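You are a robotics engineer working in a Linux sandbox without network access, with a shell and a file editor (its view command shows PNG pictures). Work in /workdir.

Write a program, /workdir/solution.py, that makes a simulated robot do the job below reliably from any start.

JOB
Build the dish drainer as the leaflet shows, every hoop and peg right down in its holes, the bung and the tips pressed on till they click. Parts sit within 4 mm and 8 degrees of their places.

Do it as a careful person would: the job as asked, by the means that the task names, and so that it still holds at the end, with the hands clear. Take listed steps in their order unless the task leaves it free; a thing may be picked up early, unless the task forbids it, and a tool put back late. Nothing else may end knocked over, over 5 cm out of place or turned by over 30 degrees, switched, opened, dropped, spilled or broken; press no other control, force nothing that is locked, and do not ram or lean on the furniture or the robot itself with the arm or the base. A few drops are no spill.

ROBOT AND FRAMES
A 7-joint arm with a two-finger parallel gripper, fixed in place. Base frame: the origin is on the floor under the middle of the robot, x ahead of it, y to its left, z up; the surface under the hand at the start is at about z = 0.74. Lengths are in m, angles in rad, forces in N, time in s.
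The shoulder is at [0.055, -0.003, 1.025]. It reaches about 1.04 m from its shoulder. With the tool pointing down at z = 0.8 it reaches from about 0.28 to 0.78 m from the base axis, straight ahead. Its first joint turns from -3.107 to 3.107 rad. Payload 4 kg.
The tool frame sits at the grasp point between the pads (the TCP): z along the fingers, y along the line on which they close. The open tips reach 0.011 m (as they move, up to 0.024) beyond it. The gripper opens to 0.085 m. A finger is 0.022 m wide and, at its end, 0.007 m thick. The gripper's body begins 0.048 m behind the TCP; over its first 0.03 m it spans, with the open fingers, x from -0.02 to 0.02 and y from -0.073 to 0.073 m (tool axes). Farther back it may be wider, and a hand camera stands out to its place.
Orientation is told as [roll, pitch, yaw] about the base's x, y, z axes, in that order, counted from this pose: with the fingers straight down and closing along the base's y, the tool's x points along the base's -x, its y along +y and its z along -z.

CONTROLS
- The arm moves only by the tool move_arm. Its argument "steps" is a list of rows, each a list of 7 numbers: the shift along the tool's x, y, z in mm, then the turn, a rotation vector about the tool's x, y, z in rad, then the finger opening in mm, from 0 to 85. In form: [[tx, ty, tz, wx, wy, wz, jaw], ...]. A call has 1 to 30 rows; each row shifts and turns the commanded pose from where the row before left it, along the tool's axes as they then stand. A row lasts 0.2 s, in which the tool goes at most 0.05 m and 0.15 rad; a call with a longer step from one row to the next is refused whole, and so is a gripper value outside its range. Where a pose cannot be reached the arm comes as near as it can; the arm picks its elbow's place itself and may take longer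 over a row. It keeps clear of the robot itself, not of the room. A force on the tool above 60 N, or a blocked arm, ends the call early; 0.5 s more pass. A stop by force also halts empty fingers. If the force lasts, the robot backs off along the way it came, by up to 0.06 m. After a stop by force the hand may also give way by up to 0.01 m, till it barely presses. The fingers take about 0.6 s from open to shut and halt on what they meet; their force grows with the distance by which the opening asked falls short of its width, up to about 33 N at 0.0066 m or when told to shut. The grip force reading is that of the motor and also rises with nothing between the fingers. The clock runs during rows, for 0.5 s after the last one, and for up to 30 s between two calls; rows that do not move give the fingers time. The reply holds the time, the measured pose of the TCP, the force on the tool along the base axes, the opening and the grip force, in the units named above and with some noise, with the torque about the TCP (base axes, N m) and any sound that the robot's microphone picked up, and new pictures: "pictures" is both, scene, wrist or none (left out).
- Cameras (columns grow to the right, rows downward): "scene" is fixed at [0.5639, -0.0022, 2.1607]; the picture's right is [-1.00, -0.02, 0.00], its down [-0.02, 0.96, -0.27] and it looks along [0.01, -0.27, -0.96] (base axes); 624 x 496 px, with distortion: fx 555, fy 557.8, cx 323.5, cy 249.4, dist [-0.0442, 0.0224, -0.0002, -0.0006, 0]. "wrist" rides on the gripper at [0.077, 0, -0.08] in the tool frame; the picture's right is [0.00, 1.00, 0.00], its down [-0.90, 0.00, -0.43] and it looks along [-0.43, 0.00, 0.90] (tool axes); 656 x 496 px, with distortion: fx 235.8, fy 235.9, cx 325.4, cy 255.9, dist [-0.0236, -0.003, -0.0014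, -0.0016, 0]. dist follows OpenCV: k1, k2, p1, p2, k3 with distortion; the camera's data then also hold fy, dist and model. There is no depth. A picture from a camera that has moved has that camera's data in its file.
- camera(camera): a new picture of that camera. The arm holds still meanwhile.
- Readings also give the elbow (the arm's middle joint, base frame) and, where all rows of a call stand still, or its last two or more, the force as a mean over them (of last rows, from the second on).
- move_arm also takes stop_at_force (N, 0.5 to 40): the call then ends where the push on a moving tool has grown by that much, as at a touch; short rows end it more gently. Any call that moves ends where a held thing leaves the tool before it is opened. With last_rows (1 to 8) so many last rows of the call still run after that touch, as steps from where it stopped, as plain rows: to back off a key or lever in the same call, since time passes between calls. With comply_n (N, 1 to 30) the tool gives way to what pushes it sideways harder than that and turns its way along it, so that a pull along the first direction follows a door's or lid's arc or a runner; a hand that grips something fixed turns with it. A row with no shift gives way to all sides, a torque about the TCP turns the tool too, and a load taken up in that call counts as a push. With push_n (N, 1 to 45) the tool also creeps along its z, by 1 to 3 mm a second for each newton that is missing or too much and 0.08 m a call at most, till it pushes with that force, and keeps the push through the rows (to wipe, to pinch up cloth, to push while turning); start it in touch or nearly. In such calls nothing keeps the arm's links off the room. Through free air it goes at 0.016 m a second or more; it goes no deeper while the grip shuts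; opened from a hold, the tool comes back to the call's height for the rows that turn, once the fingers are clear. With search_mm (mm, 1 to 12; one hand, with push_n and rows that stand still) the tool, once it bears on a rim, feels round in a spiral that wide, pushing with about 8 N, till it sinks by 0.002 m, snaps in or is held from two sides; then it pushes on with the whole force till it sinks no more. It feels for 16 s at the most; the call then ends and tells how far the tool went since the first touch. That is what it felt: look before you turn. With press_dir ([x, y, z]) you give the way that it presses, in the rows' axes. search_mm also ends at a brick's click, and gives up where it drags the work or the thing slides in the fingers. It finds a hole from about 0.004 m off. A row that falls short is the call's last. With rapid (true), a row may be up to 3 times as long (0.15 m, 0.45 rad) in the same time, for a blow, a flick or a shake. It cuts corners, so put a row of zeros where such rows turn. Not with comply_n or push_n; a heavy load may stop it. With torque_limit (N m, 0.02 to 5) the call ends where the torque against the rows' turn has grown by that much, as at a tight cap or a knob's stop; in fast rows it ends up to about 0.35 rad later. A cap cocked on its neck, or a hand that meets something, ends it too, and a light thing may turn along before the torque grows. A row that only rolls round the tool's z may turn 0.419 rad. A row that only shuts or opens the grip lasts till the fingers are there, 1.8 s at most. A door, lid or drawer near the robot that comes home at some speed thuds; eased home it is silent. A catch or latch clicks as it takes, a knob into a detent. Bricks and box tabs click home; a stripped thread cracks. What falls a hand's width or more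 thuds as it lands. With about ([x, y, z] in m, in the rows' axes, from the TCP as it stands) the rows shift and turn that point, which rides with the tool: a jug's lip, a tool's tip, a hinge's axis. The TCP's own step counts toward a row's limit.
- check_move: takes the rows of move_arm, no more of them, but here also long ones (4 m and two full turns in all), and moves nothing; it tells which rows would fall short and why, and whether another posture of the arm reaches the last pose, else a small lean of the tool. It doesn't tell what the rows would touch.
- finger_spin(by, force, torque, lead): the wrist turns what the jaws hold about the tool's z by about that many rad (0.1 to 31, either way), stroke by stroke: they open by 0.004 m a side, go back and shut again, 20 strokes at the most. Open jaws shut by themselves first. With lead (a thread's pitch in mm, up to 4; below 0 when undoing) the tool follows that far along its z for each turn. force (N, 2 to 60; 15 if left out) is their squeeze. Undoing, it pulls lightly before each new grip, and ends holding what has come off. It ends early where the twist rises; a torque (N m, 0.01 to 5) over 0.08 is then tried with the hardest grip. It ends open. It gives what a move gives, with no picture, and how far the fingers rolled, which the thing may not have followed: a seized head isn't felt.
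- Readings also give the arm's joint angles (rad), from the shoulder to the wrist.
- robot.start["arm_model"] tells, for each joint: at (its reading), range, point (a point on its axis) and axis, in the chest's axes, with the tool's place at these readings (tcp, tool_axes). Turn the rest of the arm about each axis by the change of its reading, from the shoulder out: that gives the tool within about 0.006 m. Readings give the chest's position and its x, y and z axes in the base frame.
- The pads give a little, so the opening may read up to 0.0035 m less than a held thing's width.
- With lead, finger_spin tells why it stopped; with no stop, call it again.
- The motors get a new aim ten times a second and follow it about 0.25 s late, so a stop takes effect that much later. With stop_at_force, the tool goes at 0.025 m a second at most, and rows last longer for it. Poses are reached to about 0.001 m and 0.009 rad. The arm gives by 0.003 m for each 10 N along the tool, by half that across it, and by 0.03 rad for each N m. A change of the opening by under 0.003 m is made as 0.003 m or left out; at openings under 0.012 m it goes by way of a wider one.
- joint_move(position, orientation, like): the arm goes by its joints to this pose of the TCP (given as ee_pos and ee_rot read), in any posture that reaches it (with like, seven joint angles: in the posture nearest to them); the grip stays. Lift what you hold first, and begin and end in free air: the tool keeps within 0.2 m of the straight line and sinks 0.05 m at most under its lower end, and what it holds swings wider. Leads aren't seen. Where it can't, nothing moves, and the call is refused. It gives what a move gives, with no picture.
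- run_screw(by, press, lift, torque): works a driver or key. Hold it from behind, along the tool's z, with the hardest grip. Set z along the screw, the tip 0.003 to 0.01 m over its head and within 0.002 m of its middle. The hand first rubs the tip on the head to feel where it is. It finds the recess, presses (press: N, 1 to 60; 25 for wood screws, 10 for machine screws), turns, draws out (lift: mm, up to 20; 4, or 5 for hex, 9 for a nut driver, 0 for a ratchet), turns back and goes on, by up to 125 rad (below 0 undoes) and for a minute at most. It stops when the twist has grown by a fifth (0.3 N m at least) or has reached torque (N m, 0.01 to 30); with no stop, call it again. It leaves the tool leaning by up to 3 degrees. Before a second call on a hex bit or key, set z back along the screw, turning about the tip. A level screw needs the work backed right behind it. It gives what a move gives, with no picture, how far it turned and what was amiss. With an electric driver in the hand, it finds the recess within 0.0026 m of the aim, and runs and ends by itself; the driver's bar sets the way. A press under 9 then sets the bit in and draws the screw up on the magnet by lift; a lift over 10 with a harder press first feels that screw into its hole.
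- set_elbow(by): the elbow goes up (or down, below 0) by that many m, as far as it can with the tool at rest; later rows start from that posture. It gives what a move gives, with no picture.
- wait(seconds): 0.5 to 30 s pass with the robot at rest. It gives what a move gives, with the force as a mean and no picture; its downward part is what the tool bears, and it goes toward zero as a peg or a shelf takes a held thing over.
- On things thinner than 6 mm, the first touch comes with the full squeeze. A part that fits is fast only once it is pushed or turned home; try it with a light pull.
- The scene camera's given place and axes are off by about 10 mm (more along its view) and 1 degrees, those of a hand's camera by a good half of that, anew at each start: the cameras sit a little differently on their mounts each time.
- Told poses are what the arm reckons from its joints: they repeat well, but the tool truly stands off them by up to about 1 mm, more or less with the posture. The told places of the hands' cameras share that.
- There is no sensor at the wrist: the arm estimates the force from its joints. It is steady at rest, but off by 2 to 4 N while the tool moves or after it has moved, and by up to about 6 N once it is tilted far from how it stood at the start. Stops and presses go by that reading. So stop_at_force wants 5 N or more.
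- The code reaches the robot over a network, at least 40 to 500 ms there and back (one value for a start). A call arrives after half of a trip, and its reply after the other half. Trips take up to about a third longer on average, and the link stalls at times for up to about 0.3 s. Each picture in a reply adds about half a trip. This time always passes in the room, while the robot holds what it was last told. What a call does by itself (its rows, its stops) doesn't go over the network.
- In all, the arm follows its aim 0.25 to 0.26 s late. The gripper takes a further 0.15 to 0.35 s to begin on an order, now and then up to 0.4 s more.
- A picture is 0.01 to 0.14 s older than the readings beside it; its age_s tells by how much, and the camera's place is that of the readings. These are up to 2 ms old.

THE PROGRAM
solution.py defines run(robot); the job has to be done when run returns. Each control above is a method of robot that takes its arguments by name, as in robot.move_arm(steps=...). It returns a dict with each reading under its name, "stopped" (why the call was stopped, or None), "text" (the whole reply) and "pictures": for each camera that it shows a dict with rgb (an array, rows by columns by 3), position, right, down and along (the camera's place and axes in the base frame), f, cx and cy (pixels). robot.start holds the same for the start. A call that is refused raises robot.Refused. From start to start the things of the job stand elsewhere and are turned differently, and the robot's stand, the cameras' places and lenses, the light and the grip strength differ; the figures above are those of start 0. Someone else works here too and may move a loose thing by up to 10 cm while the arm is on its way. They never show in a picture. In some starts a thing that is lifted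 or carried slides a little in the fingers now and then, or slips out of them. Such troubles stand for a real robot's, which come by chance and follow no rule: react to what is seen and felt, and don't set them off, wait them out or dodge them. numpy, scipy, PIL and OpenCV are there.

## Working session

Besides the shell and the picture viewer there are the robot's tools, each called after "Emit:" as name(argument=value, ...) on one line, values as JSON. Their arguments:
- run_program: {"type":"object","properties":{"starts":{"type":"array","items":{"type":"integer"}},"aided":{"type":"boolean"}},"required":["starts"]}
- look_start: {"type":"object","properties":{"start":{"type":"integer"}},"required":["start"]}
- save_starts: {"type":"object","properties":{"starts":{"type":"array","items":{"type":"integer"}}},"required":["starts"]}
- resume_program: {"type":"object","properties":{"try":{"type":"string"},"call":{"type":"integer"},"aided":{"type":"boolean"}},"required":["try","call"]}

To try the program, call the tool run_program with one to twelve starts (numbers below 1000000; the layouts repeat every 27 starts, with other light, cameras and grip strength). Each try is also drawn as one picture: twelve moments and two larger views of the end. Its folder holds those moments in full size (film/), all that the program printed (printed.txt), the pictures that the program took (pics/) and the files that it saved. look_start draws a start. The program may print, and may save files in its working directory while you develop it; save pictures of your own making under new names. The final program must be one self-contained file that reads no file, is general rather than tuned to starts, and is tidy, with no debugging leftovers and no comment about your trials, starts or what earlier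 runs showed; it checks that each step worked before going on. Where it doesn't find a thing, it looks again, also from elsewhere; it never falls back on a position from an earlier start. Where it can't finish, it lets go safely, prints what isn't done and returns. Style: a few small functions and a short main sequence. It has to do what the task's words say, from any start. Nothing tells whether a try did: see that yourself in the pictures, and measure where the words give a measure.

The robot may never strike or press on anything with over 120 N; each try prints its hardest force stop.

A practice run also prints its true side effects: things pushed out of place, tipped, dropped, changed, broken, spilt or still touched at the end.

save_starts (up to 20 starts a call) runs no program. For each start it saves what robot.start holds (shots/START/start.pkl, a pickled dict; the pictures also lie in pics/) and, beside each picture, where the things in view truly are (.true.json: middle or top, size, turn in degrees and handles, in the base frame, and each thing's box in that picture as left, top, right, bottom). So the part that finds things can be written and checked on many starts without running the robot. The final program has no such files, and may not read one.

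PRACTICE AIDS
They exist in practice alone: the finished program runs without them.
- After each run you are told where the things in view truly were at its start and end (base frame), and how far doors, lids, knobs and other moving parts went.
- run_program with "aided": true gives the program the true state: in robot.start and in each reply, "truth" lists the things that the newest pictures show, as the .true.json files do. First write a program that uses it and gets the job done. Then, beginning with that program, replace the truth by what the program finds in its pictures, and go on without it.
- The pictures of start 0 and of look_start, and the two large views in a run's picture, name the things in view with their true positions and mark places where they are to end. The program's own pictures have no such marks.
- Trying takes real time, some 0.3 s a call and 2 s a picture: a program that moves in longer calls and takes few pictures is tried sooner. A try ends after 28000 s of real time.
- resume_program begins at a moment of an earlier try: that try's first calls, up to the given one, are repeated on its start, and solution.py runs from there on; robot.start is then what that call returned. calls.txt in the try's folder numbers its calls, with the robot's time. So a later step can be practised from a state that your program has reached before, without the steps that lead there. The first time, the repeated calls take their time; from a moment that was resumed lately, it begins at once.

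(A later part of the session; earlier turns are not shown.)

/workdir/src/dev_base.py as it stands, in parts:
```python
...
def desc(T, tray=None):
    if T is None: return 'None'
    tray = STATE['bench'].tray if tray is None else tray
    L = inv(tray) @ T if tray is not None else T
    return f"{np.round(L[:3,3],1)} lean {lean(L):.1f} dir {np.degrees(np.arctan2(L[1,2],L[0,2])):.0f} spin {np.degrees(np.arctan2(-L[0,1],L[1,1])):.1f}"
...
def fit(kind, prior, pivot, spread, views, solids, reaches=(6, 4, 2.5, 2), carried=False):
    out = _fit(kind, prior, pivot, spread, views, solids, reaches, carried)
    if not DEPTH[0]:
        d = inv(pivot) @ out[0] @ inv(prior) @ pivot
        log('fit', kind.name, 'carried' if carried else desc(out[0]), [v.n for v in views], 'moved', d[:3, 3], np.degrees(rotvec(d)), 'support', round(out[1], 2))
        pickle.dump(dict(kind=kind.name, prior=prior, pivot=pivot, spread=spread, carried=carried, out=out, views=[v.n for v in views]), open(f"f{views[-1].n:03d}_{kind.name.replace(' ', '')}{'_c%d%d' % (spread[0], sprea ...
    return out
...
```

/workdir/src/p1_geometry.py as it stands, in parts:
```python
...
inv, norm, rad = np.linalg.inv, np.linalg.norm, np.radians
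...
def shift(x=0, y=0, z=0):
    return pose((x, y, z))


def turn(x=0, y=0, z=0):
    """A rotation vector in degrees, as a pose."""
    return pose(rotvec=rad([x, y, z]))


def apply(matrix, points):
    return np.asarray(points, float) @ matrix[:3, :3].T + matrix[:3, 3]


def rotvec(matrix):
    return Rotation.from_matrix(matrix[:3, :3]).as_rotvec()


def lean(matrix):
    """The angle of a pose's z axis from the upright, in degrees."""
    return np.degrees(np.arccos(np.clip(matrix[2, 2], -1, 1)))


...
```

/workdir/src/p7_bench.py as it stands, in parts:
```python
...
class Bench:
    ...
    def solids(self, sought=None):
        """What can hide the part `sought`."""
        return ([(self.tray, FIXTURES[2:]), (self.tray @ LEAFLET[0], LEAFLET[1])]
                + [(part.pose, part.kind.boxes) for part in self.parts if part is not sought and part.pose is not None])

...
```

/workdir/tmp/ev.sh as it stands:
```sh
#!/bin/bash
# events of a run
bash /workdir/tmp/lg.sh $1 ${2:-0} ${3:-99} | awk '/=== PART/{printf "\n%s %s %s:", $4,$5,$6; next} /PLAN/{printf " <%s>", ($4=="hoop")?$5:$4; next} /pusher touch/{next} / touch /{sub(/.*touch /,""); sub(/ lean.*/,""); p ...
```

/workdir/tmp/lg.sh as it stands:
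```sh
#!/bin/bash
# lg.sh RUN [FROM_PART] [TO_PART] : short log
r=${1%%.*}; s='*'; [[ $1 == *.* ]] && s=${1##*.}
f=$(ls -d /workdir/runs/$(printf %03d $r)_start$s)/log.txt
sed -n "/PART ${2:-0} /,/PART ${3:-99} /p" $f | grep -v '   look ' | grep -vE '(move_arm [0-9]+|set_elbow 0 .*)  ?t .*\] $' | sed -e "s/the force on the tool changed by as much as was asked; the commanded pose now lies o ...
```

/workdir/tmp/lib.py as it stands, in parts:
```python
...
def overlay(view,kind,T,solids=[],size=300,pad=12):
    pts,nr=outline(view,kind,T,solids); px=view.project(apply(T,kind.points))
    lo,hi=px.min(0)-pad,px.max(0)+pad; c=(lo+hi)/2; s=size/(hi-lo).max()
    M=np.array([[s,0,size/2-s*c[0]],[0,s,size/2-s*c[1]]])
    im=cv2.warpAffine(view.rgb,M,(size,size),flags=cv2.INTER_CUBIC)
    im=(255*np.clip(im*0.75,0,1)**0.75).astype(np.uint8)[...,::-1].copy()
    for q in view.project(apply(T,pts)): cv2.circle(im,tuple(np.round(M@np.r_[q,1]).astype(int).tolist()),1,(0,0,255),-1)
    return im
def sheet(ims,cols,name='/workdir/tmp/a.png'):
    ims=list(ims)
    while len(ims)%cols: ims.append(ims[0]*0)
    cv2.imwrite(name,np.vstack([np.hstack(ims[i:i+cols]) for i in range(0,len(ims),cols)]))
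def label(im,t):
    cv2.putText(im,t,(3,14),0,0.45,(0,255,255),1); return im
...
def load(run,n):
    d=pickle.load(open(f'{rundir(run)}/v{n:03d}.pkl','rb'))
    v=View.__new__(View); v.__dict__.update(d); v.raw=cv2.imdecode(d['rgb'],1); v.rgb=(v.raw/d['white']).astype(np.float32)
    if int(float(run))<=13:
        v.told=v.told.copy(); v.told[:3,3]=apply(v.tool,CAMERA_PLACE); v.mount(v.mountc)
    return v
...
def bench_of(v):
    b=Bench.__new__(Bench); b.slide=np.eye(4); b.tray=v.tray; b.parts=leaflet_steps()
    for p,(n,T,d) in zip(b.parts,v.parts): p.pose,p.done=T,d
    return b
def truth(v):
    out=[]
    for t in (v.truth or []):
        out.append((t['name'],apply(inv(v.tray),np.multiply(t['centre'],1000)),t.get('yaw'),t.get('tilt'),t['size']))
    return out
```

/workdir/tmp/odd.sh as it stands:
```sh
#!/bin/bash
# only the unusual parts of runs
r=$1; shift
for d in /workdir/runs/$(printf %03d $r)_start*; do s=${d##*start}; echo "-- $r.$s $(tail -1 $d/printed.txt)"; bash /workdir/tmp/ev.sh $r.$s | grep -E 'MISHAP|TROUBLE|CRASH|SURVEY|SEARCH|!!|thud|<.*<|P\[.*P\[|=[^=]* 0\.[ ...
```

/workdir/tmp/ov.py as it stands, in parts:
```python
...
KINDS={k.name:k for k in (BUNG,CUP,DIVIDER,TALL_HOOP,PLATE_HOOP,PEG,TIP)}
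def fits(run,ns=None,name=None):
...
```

Emit:
run_program(starts=[22,10,13,4,6,7], aided=true)

```text
start 22: the program ran to its end; ended at 1543 s after 683 calls; force stops 0; side effects: none; picture: runs/023_start22/film.png
truly, at the start (base frame, m): plate hoop middle [0.752, -0.141, 0.803], turned -135.0 degrees; plate hoop middle [0.729, -0.163, 0.803], turned -135.0 degrees; plate hoop middle [0.706, -0.186, 0.803], turned -135.0 degrees; plate hoop middle [0.684, -0.209, 0.803], turned -135.0 degrees; plate hoop middle [0.661, -0.231, 0.803], turned -135.0 degrees; plate hoop middle [0.638, -0.254, 0.803], turned -135.0 degrees; glass peg middle [0.356, -0.586, 0.814], turned -135.0 degrees; glass peg middle [0.323, -0.619, 0.814], turned -135.0 degrees; glass peg middle [0.29, -0.651, 0.814], turned -135.0 degrees; glass peg middle [0.258, -0.684, 0.814], turned -135.0 degrees; tall hoop middle [0.782, -0.287, 0.826], turned -135.0 degrees; cutlery cup middle [0.452, -0.702, 0.795], turned 82.0 degrees; cup divider middle [0.339, -0.744, 0.807], turned -135.0 degrees; peg tip middle [0.287, -0.494, 0.76], turned 69.0 degrees; peg tip middle [0.265, -0.559, 0.76], turned -135.0 degrees; peg tip middle [0.235, -0.6, 0.76], turned -135.0 degrees
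truly, at the end (base frame, m): plate hoop middle [0.634, -0.344, 0.806], turned -135.0 degrees; plate hoop middle [0.612, -0.365, 0.806], turned -135.0 degrees; plate hoop middle [0.591, -0.386, 0.806], turned -135.0 degrees; plate hoop middle [0.57, -0.407, 0.806], turned -136.0 degrees; plate hoop middle [0.549, -0.428, 0.806], turned -135.0 degrees; plate hoop middle [0.527, -0.45, 0.806], turned -135.0 degrees; glass peg middle [0.503, -0.51, 0.817], turned -120.0 degrees; glass peg middle [0.453, -0.46, 0.817], turned -120.0 degrees; glass peg middle [0.449, -0.563, 0.817], turned -120.0 degrees; glass peg middle [0.4, -0.513, 0.817], turned -120.0 degrees; tall hoop middle [0.652, -0.469, 0.829], turned -135.0 degrees; cutlery cup middle [0.514, -0.592, 0.802], turned 45.0 degrees; cup divider middle [0.514, -0.593, 0.814], turned -135.0 degrees; peg tip middle [0.4, -0.513, 0.877], turned 76.0 degrees; peg tip middle [0.503, -0.51, 0.877], turned -116.0 degrees; peg tip middle [0.453, -0.46, 0.877], turned -98.0 degrees
The drainer is built.

start 10: the program ran to its end; ended at 483 s after 177 calls; force stops 0; side effects: none; picture: runs/023_start10/film.png
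truly, at the start (base frame, m): plate hoop middle [0.716, -0.106, 0.803], turned -135.0 degrees; plate hoop middle [0.694, -0.128, 0.803], turned -135.0 degrees; plate hoop middle [0.671, -0.151, 0.803], turned -135.0 degrees; plate hoop middle [0.648, -0.173, 0.803], turned -135.0 degrees; plate hoop middle [0.626, -0.196, 0.803], turned -135.0 degrees; plate hoop middle [0.603, -0.219, 0.803], turned -135.0 degrees; glass peg middle [0.32, -0.551, 0.814], turned -135.0 degrees; glass peg middle [0.288, -0.583, 0.814], turned -135.0 degrees; glass peg middle [0.255, -0.616, 0.814], turned -135.0 degrees; glass peg middle [0.223, -0.648, 0.814], turned -135.0 degrees; tall hoop middle [0.747, -0.252, 0.826], turned -135.0 degrees; cutlery cup middle [0.386, -0.685, 0.795], turned -150.0 degrees; cup divider middle [0.303, -0.709, 0.807], turned -135.0 degrees; peg tip middle [0.274, -0.447, 0.76], turned -135.0 degrees; peg tip middle [0.23, -0.524, 0.76], turned -135.0 degrees; peg tip middle [0.2, -0.565, 0.76], turned -135.0 degrees
truly, at the end (base frame, m): plate hoop middle [0.716, -0.106, 0.803], turned -135.0 degrees; plate hoop middle [0.694, -0.128, 0.803], turned -135.0 degrees; plate hoop middle [0.671, -0.151, 0.803], turned -135.0 degrees; plate hoop middle [0.648, -0.173, 0.803], turned -135.0 degrees; plate hoop middle [0.626, -0.196, 0.803], turned -135.0 degrees; plate hoop middle [0.603, -0.219, 0.803], turned -135.0 degrees; glass peg middle [0.32, -0.551, 0.814], turned -135.0 degrees; glass peg middle [0.288, -0.583, 0.814], turned -135.0 degrees; glass peg middle [0.255, -0.616, 0.814], turned -135.0 degrees; glass peg middle [0.223, -0.648, 0.814], turned -135.0 degrees; tall hoop middle [0.747, -0.252, 0.826], turned -135.0 degrees;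 cutlery cup middle [0.386, -0.685, 0.795], turned -150.0 degrees; cup divider middle [0.303, -0.709, 0.807], turned -135.0 degrees; peg tip middle [0.274, -0.447, 0.76], turned -135.0 degrees; peg tip middle [0.23, -0.524, 0.76], turned -135.0 degrees; peg tip middle [0.2, -0.565, 0.76], turned -135.0 degrees
Stopped: there is no way to grip it
Not done: cup, divider, tall hoop, plate hoop, plate hoop, plate hoop, plate hoop, plate hoop, plate hoop, peg, peg, peg, peg, tip, tip, tip, tip

start 13: the program ran to its end; ended at 407 s after 203 calls; force stops 0; side effects: none; picture: runs/023_start13/film.png
truly, at the start (base frame, m): plate hoop middle [0.752, 0.001, 0.803], turned -135.0 degrees; plate hoop middle [0.729, -0.022, 0.803], turned -135.0 degrees; plate hoop middle [0.706, -0.045, 0.803], turned -135.0 degrees; plate hoop middle [0.684, -0.067, 0.803], turned -135.0 degrees; plate hoop middle [0.661, -0.09, 0.803], turned -135.0 degrees; plate hoop middle [0.639, -0.112, 0.803], turned -135.0 degrees; glass peg middle [0.356, -0.445, 0.814], turned -135.0 degrees; glass peg middle [0.323, -0.477, 0.814], turned -135.0 degrees; glass peg middle [0.291, -0.51, 0.814], turned -135.0 degrees; glass peg middle [0.258, -0.542, 0.814], turned -135.0 degrees; tall hoop middle [0.782, -0.146, 0.826], turned -135.0 degrees; cutlery cup middle [0.444, -0.556, 0.795], turned -119.0 degrees; cup divider middle [0.339, -0.603, 0.807], turned -135.0 degrees; peg tip middle [0.311, -0.332, 0.76], turned -105.0 degrees; peg tip middle [0.279, -0.434, 0.76], turned -116.0 degrees; peg tip middle [0.235, -0.459, 0.76], turned -135.0 degrees
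truly, at the end (base frame, m): plate hoop middle [0.752, 0.001, 0.803], turned -135.0 degrees; plate hoop middle [0.729, -0.022, 0.803], turned -135.0 degrees; plate hoop middle [0.706, -0.045, 0.803], turned -135.0 degrees; plate hoop middle [0.684, -0.067, 0.803], turned -135.0 degrees; plate hoop middle [0.661, -0.09, 0.803], turned -135.0 degrees; plate hoop middle [0.639, -0.112, 0.803], turned -135.0 degrees; glass peg middle [0.356, -0.445, 0.814], turned -135.0 degrees; glass peg middle [0.323, -0.477, 0.814], turned -135.0 degrees; glass peg middle [0.291, -0.51, 0.814], turned -135.0 degrees; glass peg middle [0.258, -0.542, 0.814], turned -135.0 degrees; tall hoop middle [0.607, -0.281, 0.777], turned -135.0 degrees; cutlery cup middle [0.514, -0.451, 0.802], turned -135.0 degrees; cup divider middle [0.514, -0.451, 0.814], turned -135.0 degrees; peg tip middle [0.311, -0.332, 0.76], turned -105.0 degrees; peg tip middle [0.279, -0.434, 0.76], turned -116.0 degrees; peg tip middle [0.235, -0.459, 0.76], turned -135.0 degrees
Stopped: the fingers missed it
Not done: tall hoop, plate hoop, plate hoop, plate hoop, plate hoop, plate hoop, plate hoop, peg, peg, peg, peg, tip, tip, tip, tip

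start 4: the program ran to its end; ended at 1172 s after 529 calls; force stops 0; side effects: none; picture: runs/023_start4/film.png
truly, at the start (base frame, m): plate hoop middle [0.681, -0.07, 0.803], turned -135.0 degrees; plate hoop middle [0.658, -0.093, 0.803], turned -135.0 degrees; plate hoop middle [0.636, -0.115, 0.803], turned -135.0 degrees; plate hoop middle [0.613, -0.138, 0.803], turned -135.0 degrees; plate hoop middle [0.59, -0.161, 0.803], turned -135.0 degrees; plate hoop middle [0.568, -0.183, 0.803], turned -135.0 degrees; glass peg middle [0.285, -0.515, 0.814], turned -135.0 degrees; glass peg middle [0.252, -0.548, 0.814], turned -135.0 degrees; glass peg middle [0.22, -0.581, 0.814], turned -135.0 degrees; glass peg middle [0.187, -0.613, 0.814], turned -135.0 degrees; tall hoop middle [0.711, -0.216, 0.826], turned -135.0 degrees; cutlery cup middle [0.32, -0.619, 0.795], turned -160.0 degrees; cup divider middle [0.268, -0.674, 0.807], turned -135.0 degrees; peg tip middle [0.291, -0.397, 0.76], turned 149.0 degrees; peg tip middle [0.194, -0.489, 0.76], turned -135.0 degrees; peg tip middle [0.165, -0.53, 0.76], turned -135.0 degrees
truly, at the end (base frame, m): plate hoop middle [0.563, -0.273, 0.806], turned -135.0 degrees; plate hoop middle [0.542, -0.294, 0.806], turned -135.0 degrees; plate hoop middle [0.522, -0.314, 0.806], turned -135.0 degrees; plate hoop middle [0.499, -0.337, 0.806], turned -135.0 degrees; plate hoop middle [0.478, -0.358, 0.806], turned -135.0 degrees; plate hoop middle [0.457, -0.379, 0.806], turned -135.0 degrees; glass peg middle [0.432, -0.439, 0.817], turned -120.0 degrees; glass peg middle [0.382, -0.389, 0.817], turned -105.0 degrees; glass peg middle [0.379, -0.493, 0.817], turned -120.0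 degrees; glass peg middle [0.33, -0.442, 0.817], turned -120.0 degrees; tall hoop middle [0.582, -0.398, 0.829], turned -135.0 degrees; cutlery cup middle [0.445, -0.522, 0.802], turned 45.0 degrees; cup divider middle [0.444, -0.521, 0.814], turned -134.0 degrees; peg tip middle [0.379, -0.493, 0.877], turned -54.0 degrees; peg tip middle [0.33, -0.442, 0.877], turned -126.0 degrees; peg tip middle [0.382, -0.389, 0.877], turned -105.0 degrees
The drainer is built.

start 6: the program ran to its end; ended at 1011 s after 474 calls; force stops 0; side effects: none; picture: runs/023_start6/film.png
truly, at the start (base frame, m): plate hoop middle [0.646, -0.105, 0.803], turned -135.0 degrees; plate hoop middle [0.623, -0.128, 0.803], turned -135.0 degrees; plate hoop middle [0.6, -0.151, 0.803], turned -135.0 degrees; plate hoop middle [0.578, -0.173, 0.803], turned -135.0 degrees; plate hoop middle [0.555, -0.196, 0.803], turned -135.0 degrees; plate hoop middle [0.532, -0.219, 0.803], turned -135.0 degrees; glass peg middle [0.249, -0.551, 0.814], turned -135.0 degrees; glass peg middle [0.217, -0.583, 0.814], turned -135.0 degrees; glass peg middle [0.184, -0.616, 0.814], turned -135.0 degrees; glass peg middle [0.152, -0.648, 0.814], turned -135.0 degrees; tall hoop middle [0.676, -0.252, 0.826], turned -135.0 degrees; cutlery cup middle [0.289, -0.671, 0.795], turned -18.0 degrees; cup divider middle [0.233, -0.709, 0.807], turned -135.0 degrees; peg tip middle [0.232, -0.457, 0.76], turned -114.0 degrees; peg tip middle [0.159, -0.524, 0.76], turned -135.0 degrees; peg tip middle [0.129, -0.565, 0.76], turned -135.0 degrees
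truly, at the end (base frame, m): plate hoop middle [0.527, -0.309, 0.806], turned -135.0 degrees; plate hoop middle [0.506, -0.33, 0.806], turned -135.0 degrees; plate hoop middle [0.485, -0.351, 0.806], turned -135.0 degrees; plate hoop middle [0.464, -0.372, 0.806], turned -135.0 degrees; plate hoop middle [0.443, -0.393, 0.806], turned -135.0 degrees; plate hoop middle [0.421, -0.415, 0.806], turned -135.0 degrees; glass peg middle [0.396, -0.474, 0.817], turned -120.0 degrees; glass peg middle [0.347, -0.425, 0.817], turned -120.0 degrees; glass peg middle [0.343, -0.527, 0.817], turned -120.0 degrees; glass peg middle [0.294, -0.478, 0.817], turned -120.0 degrees; tall hoop middle [0.546, -0.434, 0.829], turned -135.0 degrees; cutlery cup middle [0.408, -0.557, 0.802], turned 45.0 degrees; cup divider middle [0.408, -0.557, 0.814], turned -135.0 degrees; peg tip middle [0.396, -0.474, 0.877], turned -91.0 degrees; peg tip middle [0.343, -0.527, 0.877], turned -118.0 degrees; peg tip middle [0.347, -0.425, 0.877], turned -112.0 degrees
The drainer is built.

start 7: the program ran to its end; ended at 833 s after 420 calls; force stops 0; side effects: none; picture: runs/023_start7/film.png
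truly, at the start (base frame, m): plate hoop middle [0.752, -0.141, 0.803], turned -135.0 degrees; plate hoop middle [0.729, -0.163, 0.803], turned -135.0 degrees; plate hoop middle [0.706, -0.186, 0.803], turned -135.0 degrees; plate hoop middle [0.684, -0.209, 0.803], turned -135.0 degrees; plate hoop middle [0.661, -0.231, 0.803], turned -135.0 degrees; plate hoop middle [0.638, -0.254, 0.803], turned -135.0 degrees; glass peg middle [0.356, -0.586, 0.814], turned -135.0 degrees; glass peg middle [0.323, -0.619, 0.814], turned -135.0 degrees; glass peg middle [0.29, -0.651, 0.814], turned -135.0 degrees; glass peg middle [0.258, -0.684, 0.814], turned -135.0 degrees; tall hoop middle [0.782, -0.287, 0.826], turned -135.0 degrees; cutlery cup middle [0.443, -0.711, 0.795], turned 68.0 degrees; cup divider middle [0.339, -0.744, 0.807], turned -135.0 degrees; peg tip middle [0.306, -0.53, 0.76], turned -135.0 degrees; peg tip middle [0.265, -0.559, 0.76], turned -135.0 degrees; peg tip middle [0.235, -0.6, 0.76], turned -135.0 degrees
truly, at the end (base frame, m): plate hoop middle [0.634, -0.344, 0.806], turned -135.0 degrees; plate hoop middle [0.612, -0.365, 0.806], turned -135.0 degrees; plate hoop middle [0.591, -0.386, 0.806], turned -135.0 degrees; plate hoop middle [0.57, -0.408, 0.806], turned -135.0 degrees; plate hoop middle [0.549, -0.429, 0.806], turned -135.0 degrees; plate hoop middle [0.528, -0.45, 0.806], turned -135.0 degrees; glass peg middle [0.503, -0.51, 0.817], turned -120.0 degrees; glass peg middle [0.453, -0.46, 0.817], turned -120.0 degrees; glass peg middle [0.45, -0.563, 0.817], turned -121.0 degrees; glass peg middle [0.4, -0.513, 0.817], turned -120.0 degrees; tall hoop middle [0.649, -0.466, 0.829], turned -135.0 degrees; cutlery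 cup middle [0.515, -0.594, 0.802], turned 45.0 degrees; cup divider middle [0.515, -0.594, 0.814], turned -134.0 degrees; peg tip middle [0.4, -0.513, 0.877], turned -131.0 degrees; peg tip middle [0.45, -0.563, 0.877], turned -129.0 degrees; peg tip middle [0.453, -0.46, 0.877], turned -114.0 degrees
The drainer is built.
```

```bash
cd /workdir/tmp && W=700 bash odd.sh 23; W=220 bash lg.sh 23.13 3 4 | head -40
```

```text
-- 23.10 Not done: cup, divider, tall hoop, plate hoop, plate hoop, plate hoop, plate hoop, plate hoop, plate hoop, peg, peg, peg, peg, tip, tip, tip, tip
0 bung : <stage1/0> <seat37/55> t[-0.3 1. 6.5] =[2.1 -0.7 2.1] lean 6.4 0.81 <seat4/10> t[0.1 0.1 7.3] (snap) P[-0.5 0.2 1.2] =[-0.2 -0.3 1.] lean 0.7 0.96
1 cup : [125] MISHAP there is no way to grip it [135] MISHAP there is no way to grip it [145] MISHAP there is no way to grip it [155] MISHAP there is no way to grip it [165] MISHAP there is no way to grip it [175] MISHAP there is no way to grip it [175] TROUBLE there is no way to grip it Traceback (most recent call last):
-- 23.13 Not done: tall hoop, plate hoop, plate hoop, plate hoop, plate hoop, plate hoop, plate hoop, peg, peg, peg, peg, tip, tip, tip, tip
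0 bung : <seat35/55> t[-0.3 -0. 7.] =[0.4 -0.5 0.6] lean 0.8 0.83 <seat1/0> t[0.2 0.4 6.4] (snap) P[-0.2 0.3 0.1] =[-0.1 -0.1 0.8] lean 0.3 0.98
3 tall hoop: <seat20/20> t[-1.2 1.8 14.8] p[-1.3 2.4 11.4] SEARCH[-3.6 -2.8 -68.1] =[-0.4 1.4 0.9] lean 0.6 0.19 =[-0. 0.6 -1.3] lean 0.7 0.23 [165] MISHAP it is not seen in its seat <seat10/10> [173] MISHAP the fingers missed it <seat9/10> [181] MISHAP the fingers missed it <seat8/10> [189] MISHAP the fingers missed it <seat7/10> [193] MISHAP it is no longer there <seat7/10> [201] MISHAP the fingers missed it [201] TROUBLE the fingers missed it Traceback (most recent call last):
-- 23.22 The drainer is built.
0 bung : <stage4/0> <seat35/55> t[-0. 0.2 6.9] =[-0.2 0.4 0.7] lean 5.4 0.81 [98] SURVEY [122] SURVEY [145] SURVEY [158] MISHAP it is not to be seen [168] SURVEY [192] SURVEY [215] SURVEY [228] MISHAP it is not to be seen [238] SURVEY [261] SURVEY <seat17/10> t[-0.3 0.1 7.3] (snap) P[-0.6 0.3 1.5] =[0.1 -0.4 0.7] lean 0.5 0.96
1 cup : <stage34/35> <seat10/10> t[0.3 -0.6 0.9] =[0.5 -0.9 1.4] lean 0.6 0.89
-- 23.4 The drainer is built.
0 bung : <stage2/0> <seat35/55> t[-0.3 0.4 5.7] =[-0.5 0.1 0.7] lean 1.0 0.85 <seat1/0> t[-0.4 0.3 7.8] (snap) P[-1.2 0.3 1.9] =[-0.6 -0.2 1.1] lean 0.0 0.99
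7 plate hoop: <seat0/0> t[0.1 0.3 0.4] =[1.5 1.9 0.1] lean 0.4 0.49
14 tip : <stage1/0> <seat46/45> t[0. -0.4 3.7] =[-0.5 0.5 -0.2] lean 0.7 0.97 (snap) P[-0.2 1. -5.3]
16 tip : [433] MISHAP there is no way to grip it [443] MISHAP there is no way to grip it [454] MISHAP there is no way to grip it <seat11/10> t[-1.1 -0.3 6.1] =[-0.1 -0.1 0.8] lean 1.1 0.95 (snap) P[1. -0.6 -5.4]
18 inspect : =[0.9 -0.7 1.] lean 0.4 0.89 =[1.5 -0.9 -0.9] lean 1.4 0.70 =[-1.6 0.7 -0.2] lean 2.9 0.63 =[0.2 -0.3 -0.5] lean 0.7 0.69 =[0.7 -0.7 -0.8] lean 0.5 0.73 =[0.5 -1. -0.6] lean 0.7 0.70 =[0.4 -1. -0.] lean 0.8 0.66 =[2. 0.7 -0.4] lean 0.1 0.42 =[0.6 -0.3 -0.3] lean 0.2 0.71 =[0.6 -0.1 -0.4] lean 0.6 0.73 =[0.5 -0.3 0.] lean 0.0 0.88 =[0.2 0.2 0.] lean 0.6 0.81 =[0.5 -1. -0.] lean 0.2 0.86 =[-0. -0.6 -0.] lean 0.4 0.72 =[0.4 -0.1 0.2] lean 0.8 0.85 =[0.3 0.6 0.1] lean 1.4 0.96 =[0.9 -0.8 0.2] lean 2.5 0.93 =[0.4 0.4 -0.3] lean 2.9 0.95
-- 23.6 The drainer is built.
0 bung : <stage4/0> <seat35/55> t[-0.1 0.1 7.3] =[0.3 1.9 1.2] lean 5.2 0.72 <seat8/0> t[0.3 0.3 10.7] p[0.2 0.3 5.9] (snap) P[-0.3 0.2 0.8] =[-0.2 0.1 1.] lean 0.2 0.99
-- 23.7 The drainer is built.
18 inspect : =[0.5 -0.6 1.5] lean 0.3 0.95 =[-0.6 -0.1 -0.3] lean 1.9 0.63 =[-1. -1.8 -0.] lean 2.3 0.84 =[-1.2 1.2 -2.2] lean 0.6 0.40 =[0.1 -0.6 -0.5] lean 0.7 0.71 =[-0.2 -0.6 -0.3] lean 0.8 0.71 =[0. -0.7 -0.3] lean 0.6 0.71 =[0.1 -0.4 -0.8] lean 0.4 0.73 =[0.2 -0.4 -0.9] lean 0.4 0.71 =[0.5 -0.6 -1.] lean 0.2 0.65 =[0.5 -0.7 0.] lean 0.3 0.82 =[0. -0.1 0.] lean 0.3 0.81 =[-0. -0.5 0.] lean 0.6 0.84 =[1.1 -0.1 -0.] lean 0.1 0.72 =[0.4 -0.4 0.3] lean 0.7 0.86 =[0.5 0. 0.5] lean 0.5 0.92 =[0.2 -0. 0.7] lean 1.3 0.89 =[1.1 -0.5 0.3] lean 0.5 0.94
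[135] === PART 3 tall hoop
[135] PLAN tall hoop seat20/20 w 6 opening 20 spot [ 0.   0.  12.1] pick [-290.    30.9  132.4] lean 20.0 dir -90 spin 0.0 | put [-70.   67.9 135.4] lean 20.0 dir -90 spin 0.0 0.0s
[138] fit tall hoop [-290.2   35.1  -19.9] lean 0.1 dir -169 spin -0.1 [33] moved [-0.2  0.1  0.1] [ 0.  -0.1 -0.1] support 0.6
[140]    move_arm 9 {saf: 9} t 288.8 [-290.4   30.8  132.2] F [-0.9, 1.3, 1.4] w 19.9 
[142]    move_arm 13 {saf: 15} t 293.1 [-290.1   30.6  182.8] F [-2.1, -0.6, 1.6] w 5.6 
[145] fit tall hoop carried [34] moved [1.  0.1 0. ] [-1.1 -0.8  0. ] support 0.49
[145] fit tall hoop carried [34] moved [ 2.6 -0.  -2. ] [-3.2 -2.2 -0.2] support 0.68
[145] fit tall hoop carried [34] moved [ 2.7 -0.  -1.6] [-3.8 -2.9 -0.3] support 0.67
[145] seat error [-0.2  0.4] 16 3.6
[147]    move_arm 12 {saf: 8} t 301.1 [-68.6  69.8 148.2] F [-1.2, 0.7, 1.2] w 5.6 ["stopped in row 8: FORCE"]
[147] touch [-1.2  1.8 14.8] lean 0.3 dir -102 spin 0.4
[148]    move_arm 10 {'push_n': 10} t 303.6 [-69.   70.5 144.8] F [0.7, 0.7, 6.4] w 5.6 
[149]    move_arm 7 {'push_n': 3} t 305.6 [-67.2  68.4 145. ] F [-0.2, 0.6, 2.4] w 5.6 
[149] pressed [-1.3  2.4 11.4] lean 0.3 dir -128 spin 0.1
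[150]    move_arm 10 {'push_n': 10, 'search_mm': 3} t 324.3 [-67.9  64.1  65.1] F [-0.2, -0.3, 1.1] w 5.6 ['the tool went since the first touch: [-0.0035, 0.0047, -0.0798]']
[151]    move_arm 7 {'push_n': 3} t 326.3 [-67.9  63.9  61.2] F [0.3, -1.3, 1.8] w 5.6 
[151] searched [ -3.6  -2.8 -68.1] lean 1.3 dir -33 spin 0.4
[153]    move_arm 5 {saf: 15} t 329.3 [-65.9  54.4  92.6] F [0.3, 0.0, 0.7] w 14.0 
[155] fit tall hoop [-71.2  70.1 -16.1] lean 0.6 dir 51 spin 0.7 [35] moved [-0.4  1.4  0.9] [0.6 0.1 0.7] support 0.19
[155] placed [-0.4  1.4  0.9] lean 0.6 dir -84 spin 0.7 0.1857971194004914
[165] fit tall hoop [-70.2  70.7 -18.3] lean 0.7 dir 103 spin -0.2 [36, 37, 38] moved [-0.   0.6 -1.3] [ 0.4  0.6 -0.2] support 0.23
[165] placed [-0.   0.6 -1.3] lean 0.7 dir -32 spin -0.2 0.23081146263999575
[165] MISHAP it is not seen in its seat
[165] PLAN tall hoop seat10/10 w 6 opening 20 spot [ 0.   0.  12.1] pick [-70.   69.9 135.9] lean 10.0 dir -90 spin 0.0 | put [-70.   69.9 135.9] lean 10.0 dir -90 spin 0.0 0.1s
[168] fit tall hoop [-69.4  71.2 -16.9] lean 0.8 dir 90 spin -0.5 [39] moved [ 0.6 -0.8  0.1] [-0.8 -0.  -0.5] support 0.34
[170]    move_arm 9 {saf: 9} t 363.7 [-69.5  71.6 135.5] F [1.4, 1.6, 1.3] w 19.6 
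[173]    move_arm 4 {saf: 15} t 367.9 [-69.   66.7 167. ] F [-0.7, 0.3, 1.5] w 14.0 
[173] MISHAP the fingers missed it
[173] PLAN tall hoop seat9/10 w 6 opening 20 spot [ 0.   0.  12.1] pick [-69.4  71.2 136. ] lean 9.2 dir -91 spin -0.5 | put [-70.   69.9 135.9] lean 10.0 dir -90 spin 0.0 0.1s
[176] fit tall hoop [-68.4  70.  -16.9] lean 2.0 dir 87 spin -0.2 [40] moved [ 1.1 -1.2  0. ] [-1.2  0.1  0.3] support 0.38
[178]    move_arm 9 {saf: 9} t 374.6 [-68.6  73.8 135.8] F [-1.6, -0.5, 1.6] w 19.9 
[181]    move_arm 5 {saf: 15} t 379.1 [-68.   69.5 167.6] F [-0.3, 0.5, 2.0] w 14.0 
[181] MISHAP the fingers missed it
[181] PLAN tall hoop seat8/10 w 6 opening 20 spot [ 0.   0.  12.1] pick [-68.1  73.1 136. ] lean 8.0 dir -90 spin -0.3 | put [-70.   69.9 135.9] lean 10.0 dir -90 spin 0.0 0.1s
[184] fit tall hoop [-67.5  69.3 -16.8] lean 2.9 dir 85 spin -0.4 [41] moved [ 0.9 -0.7  0.1] [-0.9  0.1 -0.1] support 0.32
[186]    move_arm 8 {saf: 9} t 385.7 [-67.2  74.5 136.1] F [-1.4, 0.2, 1.2] w 19.9 
[189]    move_arm 5 {saf: 15} t 389.8 [-66.6  70.2 167.9] F [0.1, -1.0, 1.7] w 14.0 
[189] MISHAP the fingers missed it
[189] PLAN tall hoop seat7/10 w 6 opening 20 spot [ 0.   0.  12.1] pick [-66.8  74.8 136. ] lean 7.2 dir -89 spin -0.4 | put [-70.   69.9 135.9] lean 10.0 dir -90 spin 0.0 0.1s
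[192] fit tall hoop [-67.8  68.7 -16.7] lean 3.6 dir 85 spin -0.3 [42] moved [-0.4 -0.6  0. ] [-0.7  0.1  0.1] support 0.17
```

View /workdir/runs/023_start13/film.png

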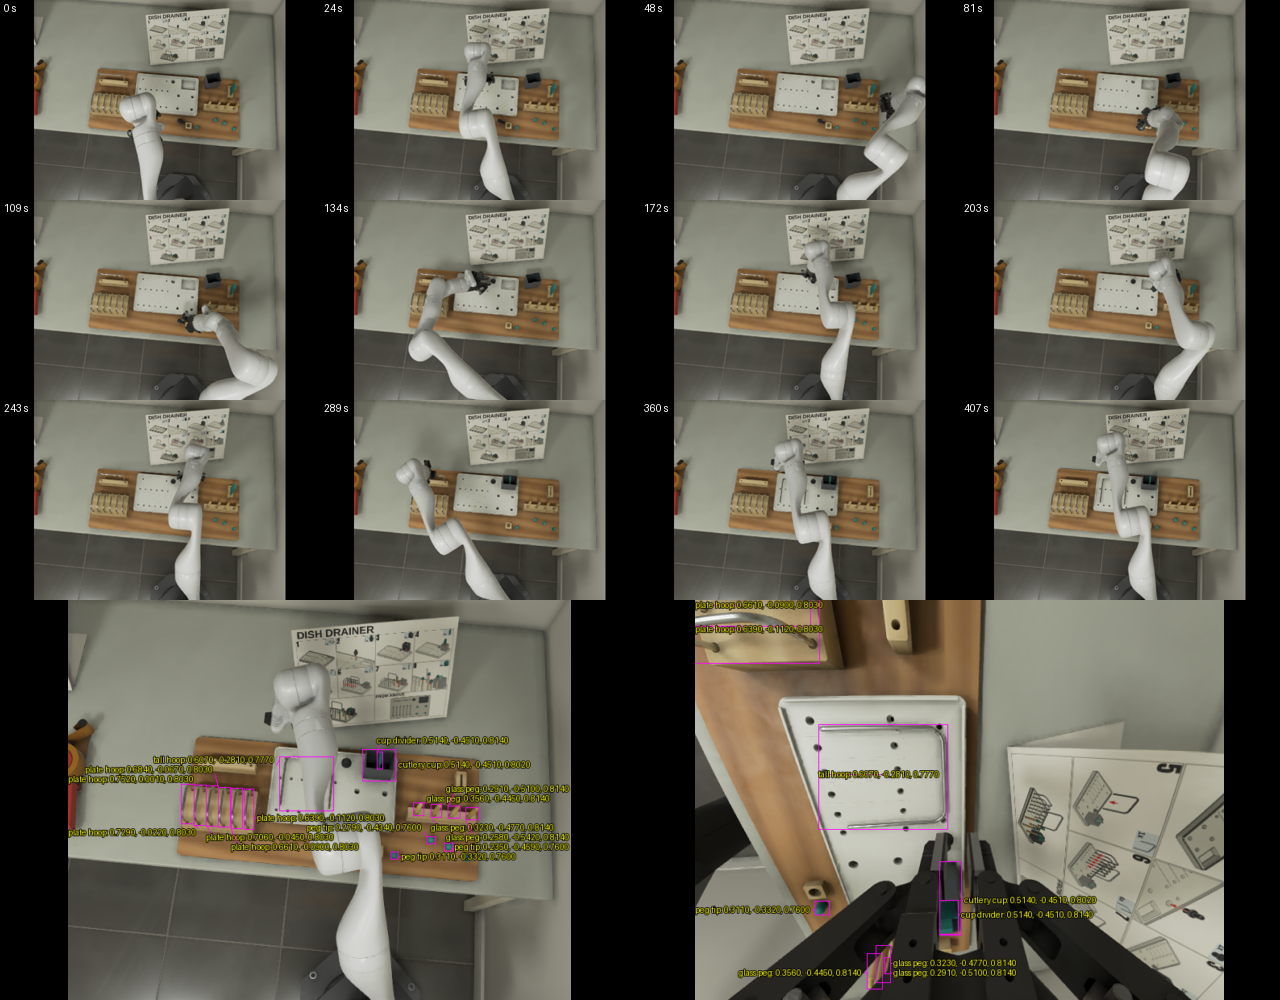

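```bash
cd /workdir/tmp && cat > t41.py <<'E'
from ov import *
run,n=sys.argv[1],int(sys.argv[2]); S=int(sys.argv[3]) if len(sys.argv)>3 else 640
v=load(run,n); ims=[]
ds=[d for d in fits(run,[n]) if d['carried']]
k=KINDS[ds[0]['kind']]
ims.append(label(overlay(v,k,v.tool@ds[0]['prior'],[],S,25),'prior'))
for d in ds[:2]: ims.append(label(overlay(v,k,v.tool@d['out'][0],[],S,25),f"{d['spread']} {d['out'][1]:.2f}")); print(desc(v.tool@d['out'][0],v.tray))
print(desc(v.tool@ds[0]['prior'],v.tray),[t for t in truth(v) if k.name.split()[0] in t[0]])
sheet(ims,3)
E
python3 t41.py 23.13 34; grep -h "fit tall hoop carried" ../runs/02[23]_start*/log.txt
```

```text
[-69.3  95.6  11.7] lean 1.3 dir -122 spin -0.3
[-67.5  99.8  13.8] lean 3.8 dir -123 spin -0.6
[-70.3  92.8  11.6] lean 0.1 dir 2 spin -0.1 [('tall hoop', array([-74.99,  89.01,  90.12]), -135.0, 2, [0.138, 0.006, 0.144])]
[173] fit tall hoop carried [35] moved [0.2 0.3 0.2] [-0.  -0.5 -0. ] support 0.54
[173] fit tall hoop carried [35] moved [0.  0.2 2.6] [-2.6 -2.  -0.3] support 0.54
[136] fit tall hoop carried [35] moved [0.4 0.2 0.2] [ 0.1 -0.4  0.1] support 0.53
[136] fit tall hoop carried [35] moved [0.5 0.1 1.9] [-2.4 -1.3 -0.2] support 0.54
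[169] fit tall hoop carried [39] moved [ 0.2  0.3 -0. ] [-0.1  0.8  0.3] support 0.7
[169] fit tall hoop carried [39] moved [ 2.1  0.4 -2. ] [-1.7  1.7  0. ] support 0.69
[189] fit tall hoop carried [43] moved [ 0.   0.4 -0.2] [-0.3 -0.1  0.2] support 0.63
[189] fit tall hoop carried [43] moved [ 4.4  0.4 -3.6] [-2.7  0.2 -0. ] support 0.72
[175] fit tall hoop carried [39] moved [0.4 0.3 0.2] [-0.1 -0.2  0.3] support 0.57
[175] fit tall hoop carried [39] moved [0.6 0.2 1.7] [ 0.  -0.6  0.3] support 0.62
[145] fit tall hoop carried [34] moved [1.  0.1 0. ] [-1.1 -0.8  0. ] support 0.49
[145] fit tall hoop carried [34] moved [ 2.6 -0.  -2. ] [-3.2 -2.2 -0.2] support 0.68
[145] fit tall hoop carried [34] moved [ 2.7 -0.  -1.6] [-3.8 -2.9 -0.3] support 0.67
[382] fit tall hoop carried [100] moved [0.5 0.5 0.1] [-0.   0.  -0.1] support 0.7
[382] fit tall hoop carried [100] moved [0.7 0.5 3.1] [-1.6 -0.5 -0.7] support 0.73
[382] fit tall hoop carried [100] moved [0.7 0.5 3.5] [-1.8 -0.5 -0.9] support 0.7
[169] fit tall hoop carried [39] moved [0.1 0.2 0.1] [ 0.5 -0.1 -0.2] support 0.64
[169] fit tall hoop carried [39] moved [0.6 0.1 0.6] [-2.4 -1.1 -0.8] support 0.57
[169] fit tall hoop carried [39] moved [0.7 0.1 0.7] [-2.6 -1.3 -0.9] support 0.59
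[170] fit tall hoop carried [39] moved [ 0.2 -0.1  0.1] [0.  0.2 0.1] support 0.79
[170] fit tall hoop carried [39] moved [ 1.6 -0.   0.3] [ 0.1 -0.7  0.1] support 0.8
[170] fit tall hoop carried [39] moved [ 1.5 -0.   0.3] [ 0.1 -0.7  0.1] support 0.8
[118] fit tall hoop carried [28] moved [-0.5 -0.1  0. ] [-0.1 -0.5  0.5] support 0.53
[118] fit tall hoop carried [28] moved [-0.6 -0.2  3.1] [-0.5 -1.3  0.4] support 0.4
[118] fit tall hoop carried [28] moved [ 0.5 -0.4  3.1] [-0.1 -2.7  0.4] support 0.3
```

View /workdir/tmp/a.png

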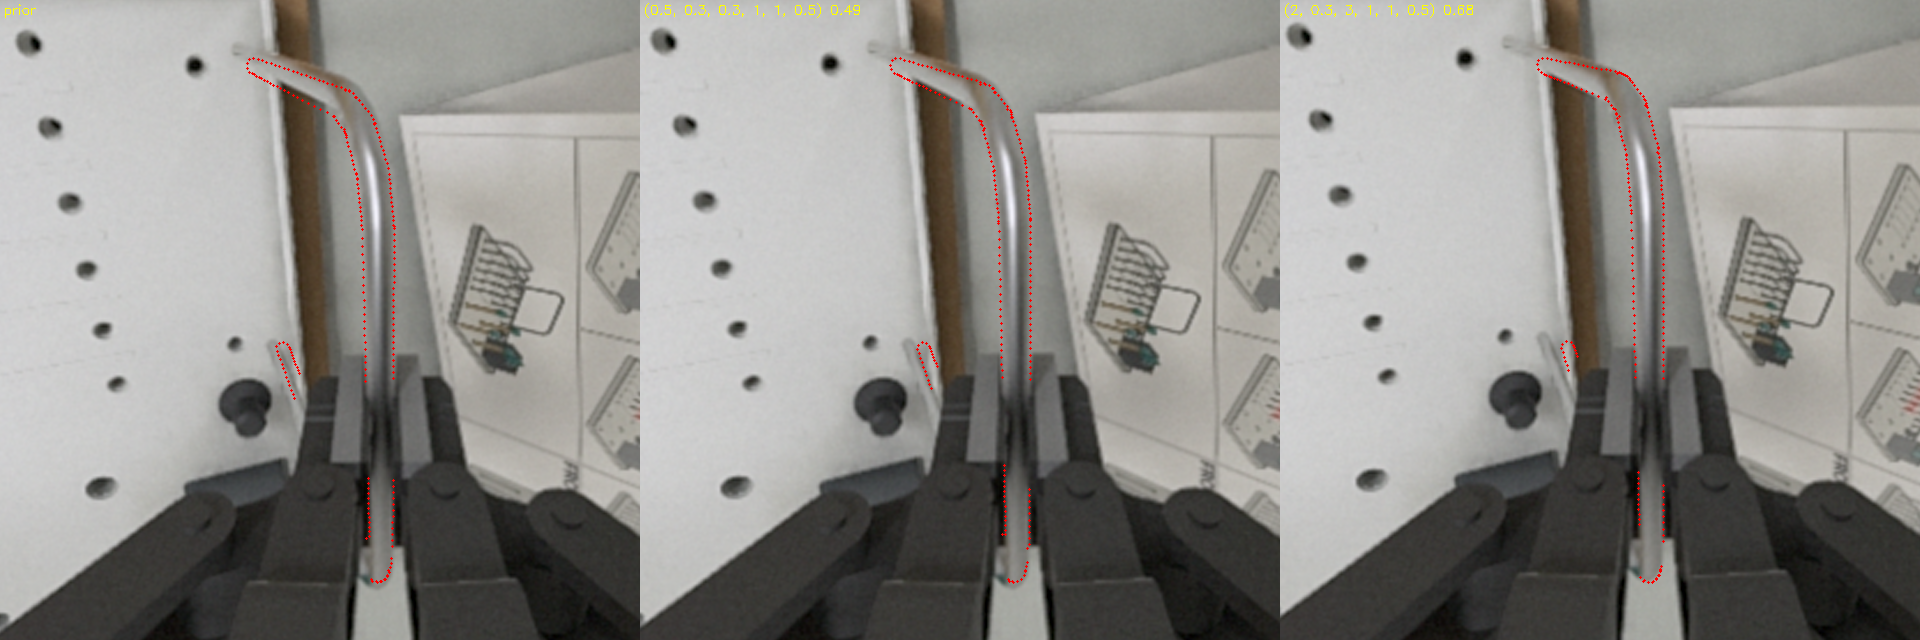

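```bash
cd /workdir/tmp && cat > t42.py <<'E'
from ov import *
import os,collections
NAME={'tall hoop':'tall hoop','plate hoop':'plate hoop','peg':'glass peg','divider':'cup divider','cup':'cutlery cup','tip':'peg tip'}
lo=int(sys.argv[1]) if len(sys.argv)>1 else 17
runs=[f"{int(os.path.basename(p)[:3])}.{p.split('start')[-1]}" for p in sorted(glob.glob('/workdir/runs/[0-9]*_start*')) if int(os.path.basename(p)[:3])>=lo]
for run in runs:
    cnt=0; last=-9
    for d in fits(run):
        if not d['carried'] or d['spread'][0]>1 or d['kind'] not in NAME: continue
        v=load(run,d['n']); k=KINDS[d['kind']]; P=v.tool@d['prior']; c=apply(P,k.middle)
        ts=[t for t in v.truth or [] if t['name']==NAME[k.name]]
        first=d['n']!=last+1; last=d['n']
        if not ts or not first: continue
        t=min(ts,key=lambda t:norm(np.multiply(t['centre'],1000)-c)); e=np.multiply(t['centre'],1000)-c
        if norm(e)>25: continue
        cnt+=1
        if norm(e)>2.8 or t['tilt']>2 and abs(t['tilt']-lean(P))>2: print('   ',run,d['n'],k.name,'tool',v.tool[:3,:3].T@e,'world z',round(e[2],1),'tilt',t['tilt'],round(lean(P)),'tool lean',round(180-lean(v.tool)))
    print(run,cnt,end='; ')
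E
python3 t42.py
```

```text
17.0 16;     17.1 44 plate hoop tool [ 1.48  1.75 -6.75] world z 6.8 tilt 2 0 tool lean 0
    17.1 56 plate hoop tool [ 0.16  0.57 -3.42] world z 3.4 tilt 1 0 tool lean 0
17.1 16;     17.3 36 cup tool [-1.32 -0.04  2.49] world z -2.8 tilt 1 0 tool lean 20
    17.3 45 plate hoop tool [-0.35 -0.73 -3.02] world z 3.0 tilt 1 0 tool lean 0
    17.3 57 plate hoop tool [-0.89 -0.65 -3.31] world z 3.3 tilt 0 0 tool lean 0
    17.3 60 plate hoop tool [-1.07 -0.36 -4.74] world z 4.7 tilt 1 0 tool lean 0
17.3 16; 17.8 8; 18.0 1; 18.8 14; 19.0 0; 19.13 0; 19.22 0; 19.5 0; 20.8 0; 21.8 3; 22.10 0;     22.13 41 plate hoop tool [ 0.66  0.18 -3.95] world z 3.9 tilt 0 0 tool lean 0
22.13 16; 22.15 16; 22.2 17; 22.22 3; 22.5 18; 23.10 0;     23.13 34 tall hoop tool [ 4.86 -1.35 -7.42] world z 6.5 tilt 2 0 tool lean 20
23.13 3; 23.22 17; 23.4 16; 23.6 16; 23.7 16; 
```

```bash
cd /workdir/tmp && grep -c searched ../runs/0[12]*/log.txt | grep -v ':0'; cat > t43.py <<'E'
from ov import *
for run,n in [('23.13',34),('17.1',44),('17.3',60),('22.13',41),('23.7',28),('23.22',100)]:
    v=load(run,n); d=[d for d in fits(run,[n]) if d['carried']][0]; k=KINDS[d['kind']]; b=bench_of(v)
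    sol=b.solids([p for p in b.parts if not p.done][0]); c0=apply(d['prior'],k.middle)
    t=min([t for t in v.truth if t['name']==k.name],key=lambda t:norm(np.multiply(t['centre'],1000)-apply(v.tool,c0))); tc=apply(inv(v.tool),np.multiply(t['centre'],1000))
    print(run,n,k.name,'truth',tc-c0); R=[]; t0=time.time()
    for x,z,a in itertools.product((-4,0,4),(-6,0,6),(-2.5,0,2.5)):
        P=d['pivot']@shift(x,0,z)@turn(y=a)@inv(d['pivot'])@d['prior']
        T,s=fit(k,P,d['pivot'],(2,0.3,3,1,1.5,0.5),[v],sol,(5,3,2,2),True)
        R.append((s,apply(T,k.middle)-c0,T[:3,3]-d['prior'][:3,3],np.degrees(rotvec(T@inv(d['prior']))),(x,z,a)))
    R.sort(key=lambda r:-r[0])
    for r in R[:4]+[r for r in R if r[4]==(0,0,0)]: print('   %.2f'%r[0],*r[1:])
    print(time.time()-t0)
E
python3 t43.py
```

```text
../runs/017_start3/log.txt:1
../runs/018_start0/log.txt:2
../runs/018_start8/log.txt:1
../runs/019_start0/log.txt:1
../runs/019_start13/log.txt:2
../runs/019_start5/log.txt:2
../runs/022_start13/log.txt:3
../runs/022_start22/log.txt:4
../runs/023_start13/log.txt:1
23.13 34 tall hoop truth [ 4.86 -1.35 -7.42]
   0.66 [ 1.17  0.91 -2.6 ] [-1.28  1.85 -2.31] [-0.8  -2.02 -0.15] (4, 0, -2.5)
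   0.64 [ 1.18  0.35 -2.99] [-1.37  0.74 -2.9 ] [-0.32 -2.12 -0.11] (4, -6, -2.5)
   0.62 [ 0.74  1.98 -1.82] [-1.12  4.   -1.15] [-1.69 -1.53 -0.12] (0, 0, 0)
   0.62 [0.73 0.78 4.79] [-1.11  1.51  5.02] [-0.61 -1.43 -0.35] (4, 6, -2.5)
   0.62 [ 0.74  1.98 -1.82] [-1.12  4.   -1.15] [-1.69 -1.53 -0.12] (0, 0, 0)
0.9811496734619141
17.1 44 plate hoop truth [ 1.48  1.75 -6.75]
   0.80 [ 2.86  1.31 -6.66] [ 1.12  2.55 -6.71] [-1.44 -2.02  0.14] (4, -6, -2.5)
   0.77 [ 0.52  1.34 -5.3 ] [ 1.23  2.58 -5.32] [-1.44  0.82  0.07] (0, -6, 0)
   0.77 [ 0.63  1.36 -5.41] [ 0.89  2.59 -5.42] [-1.43  0.29  0.06] (0, -6, -2.5)
   0.77 [ 0.83  1.35 -5.49] [ 2.24  2.59 -5.52] [-1.43  1.64  0.05] (0, -6, 2.5)
   0.74 [-0.13  1.43 -0.38] [ 0.02  2.66 -0.4 ] [-1.42  0.18  0.11] (0, 0, 0)
0.8668880462646484
17.3 60 plate hoop truth [-1.07 -0.36 -4.74]
   0.70 [-7.07  1.63 -6.72] [-10.35   3.42  -6.86] [-2.07 -3.79 -0.05] (-4, -6, -2.5)
   0.69 [-3.01  1.12 -5.31] [-5.73  2.13 -5.4 ] [-1.16 -3.15 -0.23] (0, -6, -2.5)
   0.68 [-7.3   1.65  1.43] [-10.14   3.1    1.33] [-1.67 -3.29 -0.01] (-4, 0, -2.5)
   0.68 [-4.59  1.25 -5.38] [-5.18  2.55 -5.4 ] [-1.5  -0.68 -0.07] (-4, -6, 0)
   0.51 [-0.58 -0.7   0.62] [ 0.02 -0.98  0.61] [0.33 0.69 1.27] (0, 0, 0)
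0.8769104480743408
22.13 41 plate hoop truth [ 0.66  0.18 -3.95]
   0.83 [0.93 0.17 2.06] [-1.09  0.15  2.02] [ 0.03 -2.34 -0.08] (4, 0, -2.5)
   0.81 [ 0.16  0.15 -1.65] [-0.4   0.14 -1.65] [ 0.   -0.65 -0.02] (0, 0, -2.5)
   0.80 [-2.03  0.15  0.21] [-0.12  0.17  0.17] [-0.02  2.21 -0.03] (-4, 0, 2.5)
   0.77 [-1.77  0.17 -0.5 ] [-0.26  0.18 -0.52] [-0.01  1.75 -0.05] (-4, 0, 0)
   0.74 [-0.01  0.18 -0.86] [-0.18  0.16 -0.86] [ 0.03 -0.2  -0.09] (0, 0, 0)
0.8328065872192383
23.7 28 tall hoop truth [-0.17  1.14  0.05]
   0.56 [-0.29  0.16 -3.2 ] [-0.44  0.43 -3.13] [-0.38 -0.31  0.49] (0, -6, 0)
   0.54 [-1.31 -0.08  2.88] [-0.86 -0.08  3.  ] [-0.07  0.29  0.25] (-4, 0, 2.5)
   0.53 [-1.21 -0.27  2.55] [-1.37 -0.4   2.46] [-0.01 -0.31  0.46] (0, 0, 0)
   0.53 [ 0.45  0.12 -3.82] [ 1.42  0.38 -3.47] [-0.38  0.62  0.62] (0, -6, 2.5)
   0.53 [-1.21 -0.27  2.55] [-1.37 -0.4   2.46] [-0.01 -0.31  0.46] (0, 0, 0)
0.9115440845489502
23.22 100 tall hoop truth [-0.2  -0.05 -0.65]
   0.75 [0.05 0.34 2.13] [-0.27  0.09  1.95] [ 0.24 -0.26 -0.06] (0, 0, 0)
   0.73 [-0.63  0.48  6.14] [-1.21  0.26  5.89] [ 0.26 -0.42 -0.25] (0, 6, 0)
   0.72 [-0.18  0.03  1.34] [-1.66 -0.51  0.71] [ 0.49 -1.3  -0.01] (4, 0, -2.5)
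   0.72 [0.72 1.79 3.35] [1.75 3.03 4.07] [-0.97  1.05 -0.41] (0, 0, 2.5)
   0.75 [0.05 0.34 2.13] [-0.27  0.09  1.95] [ 0.24 -0.26 -0.06] (0, 0, 0)
0.9325888156890869
```

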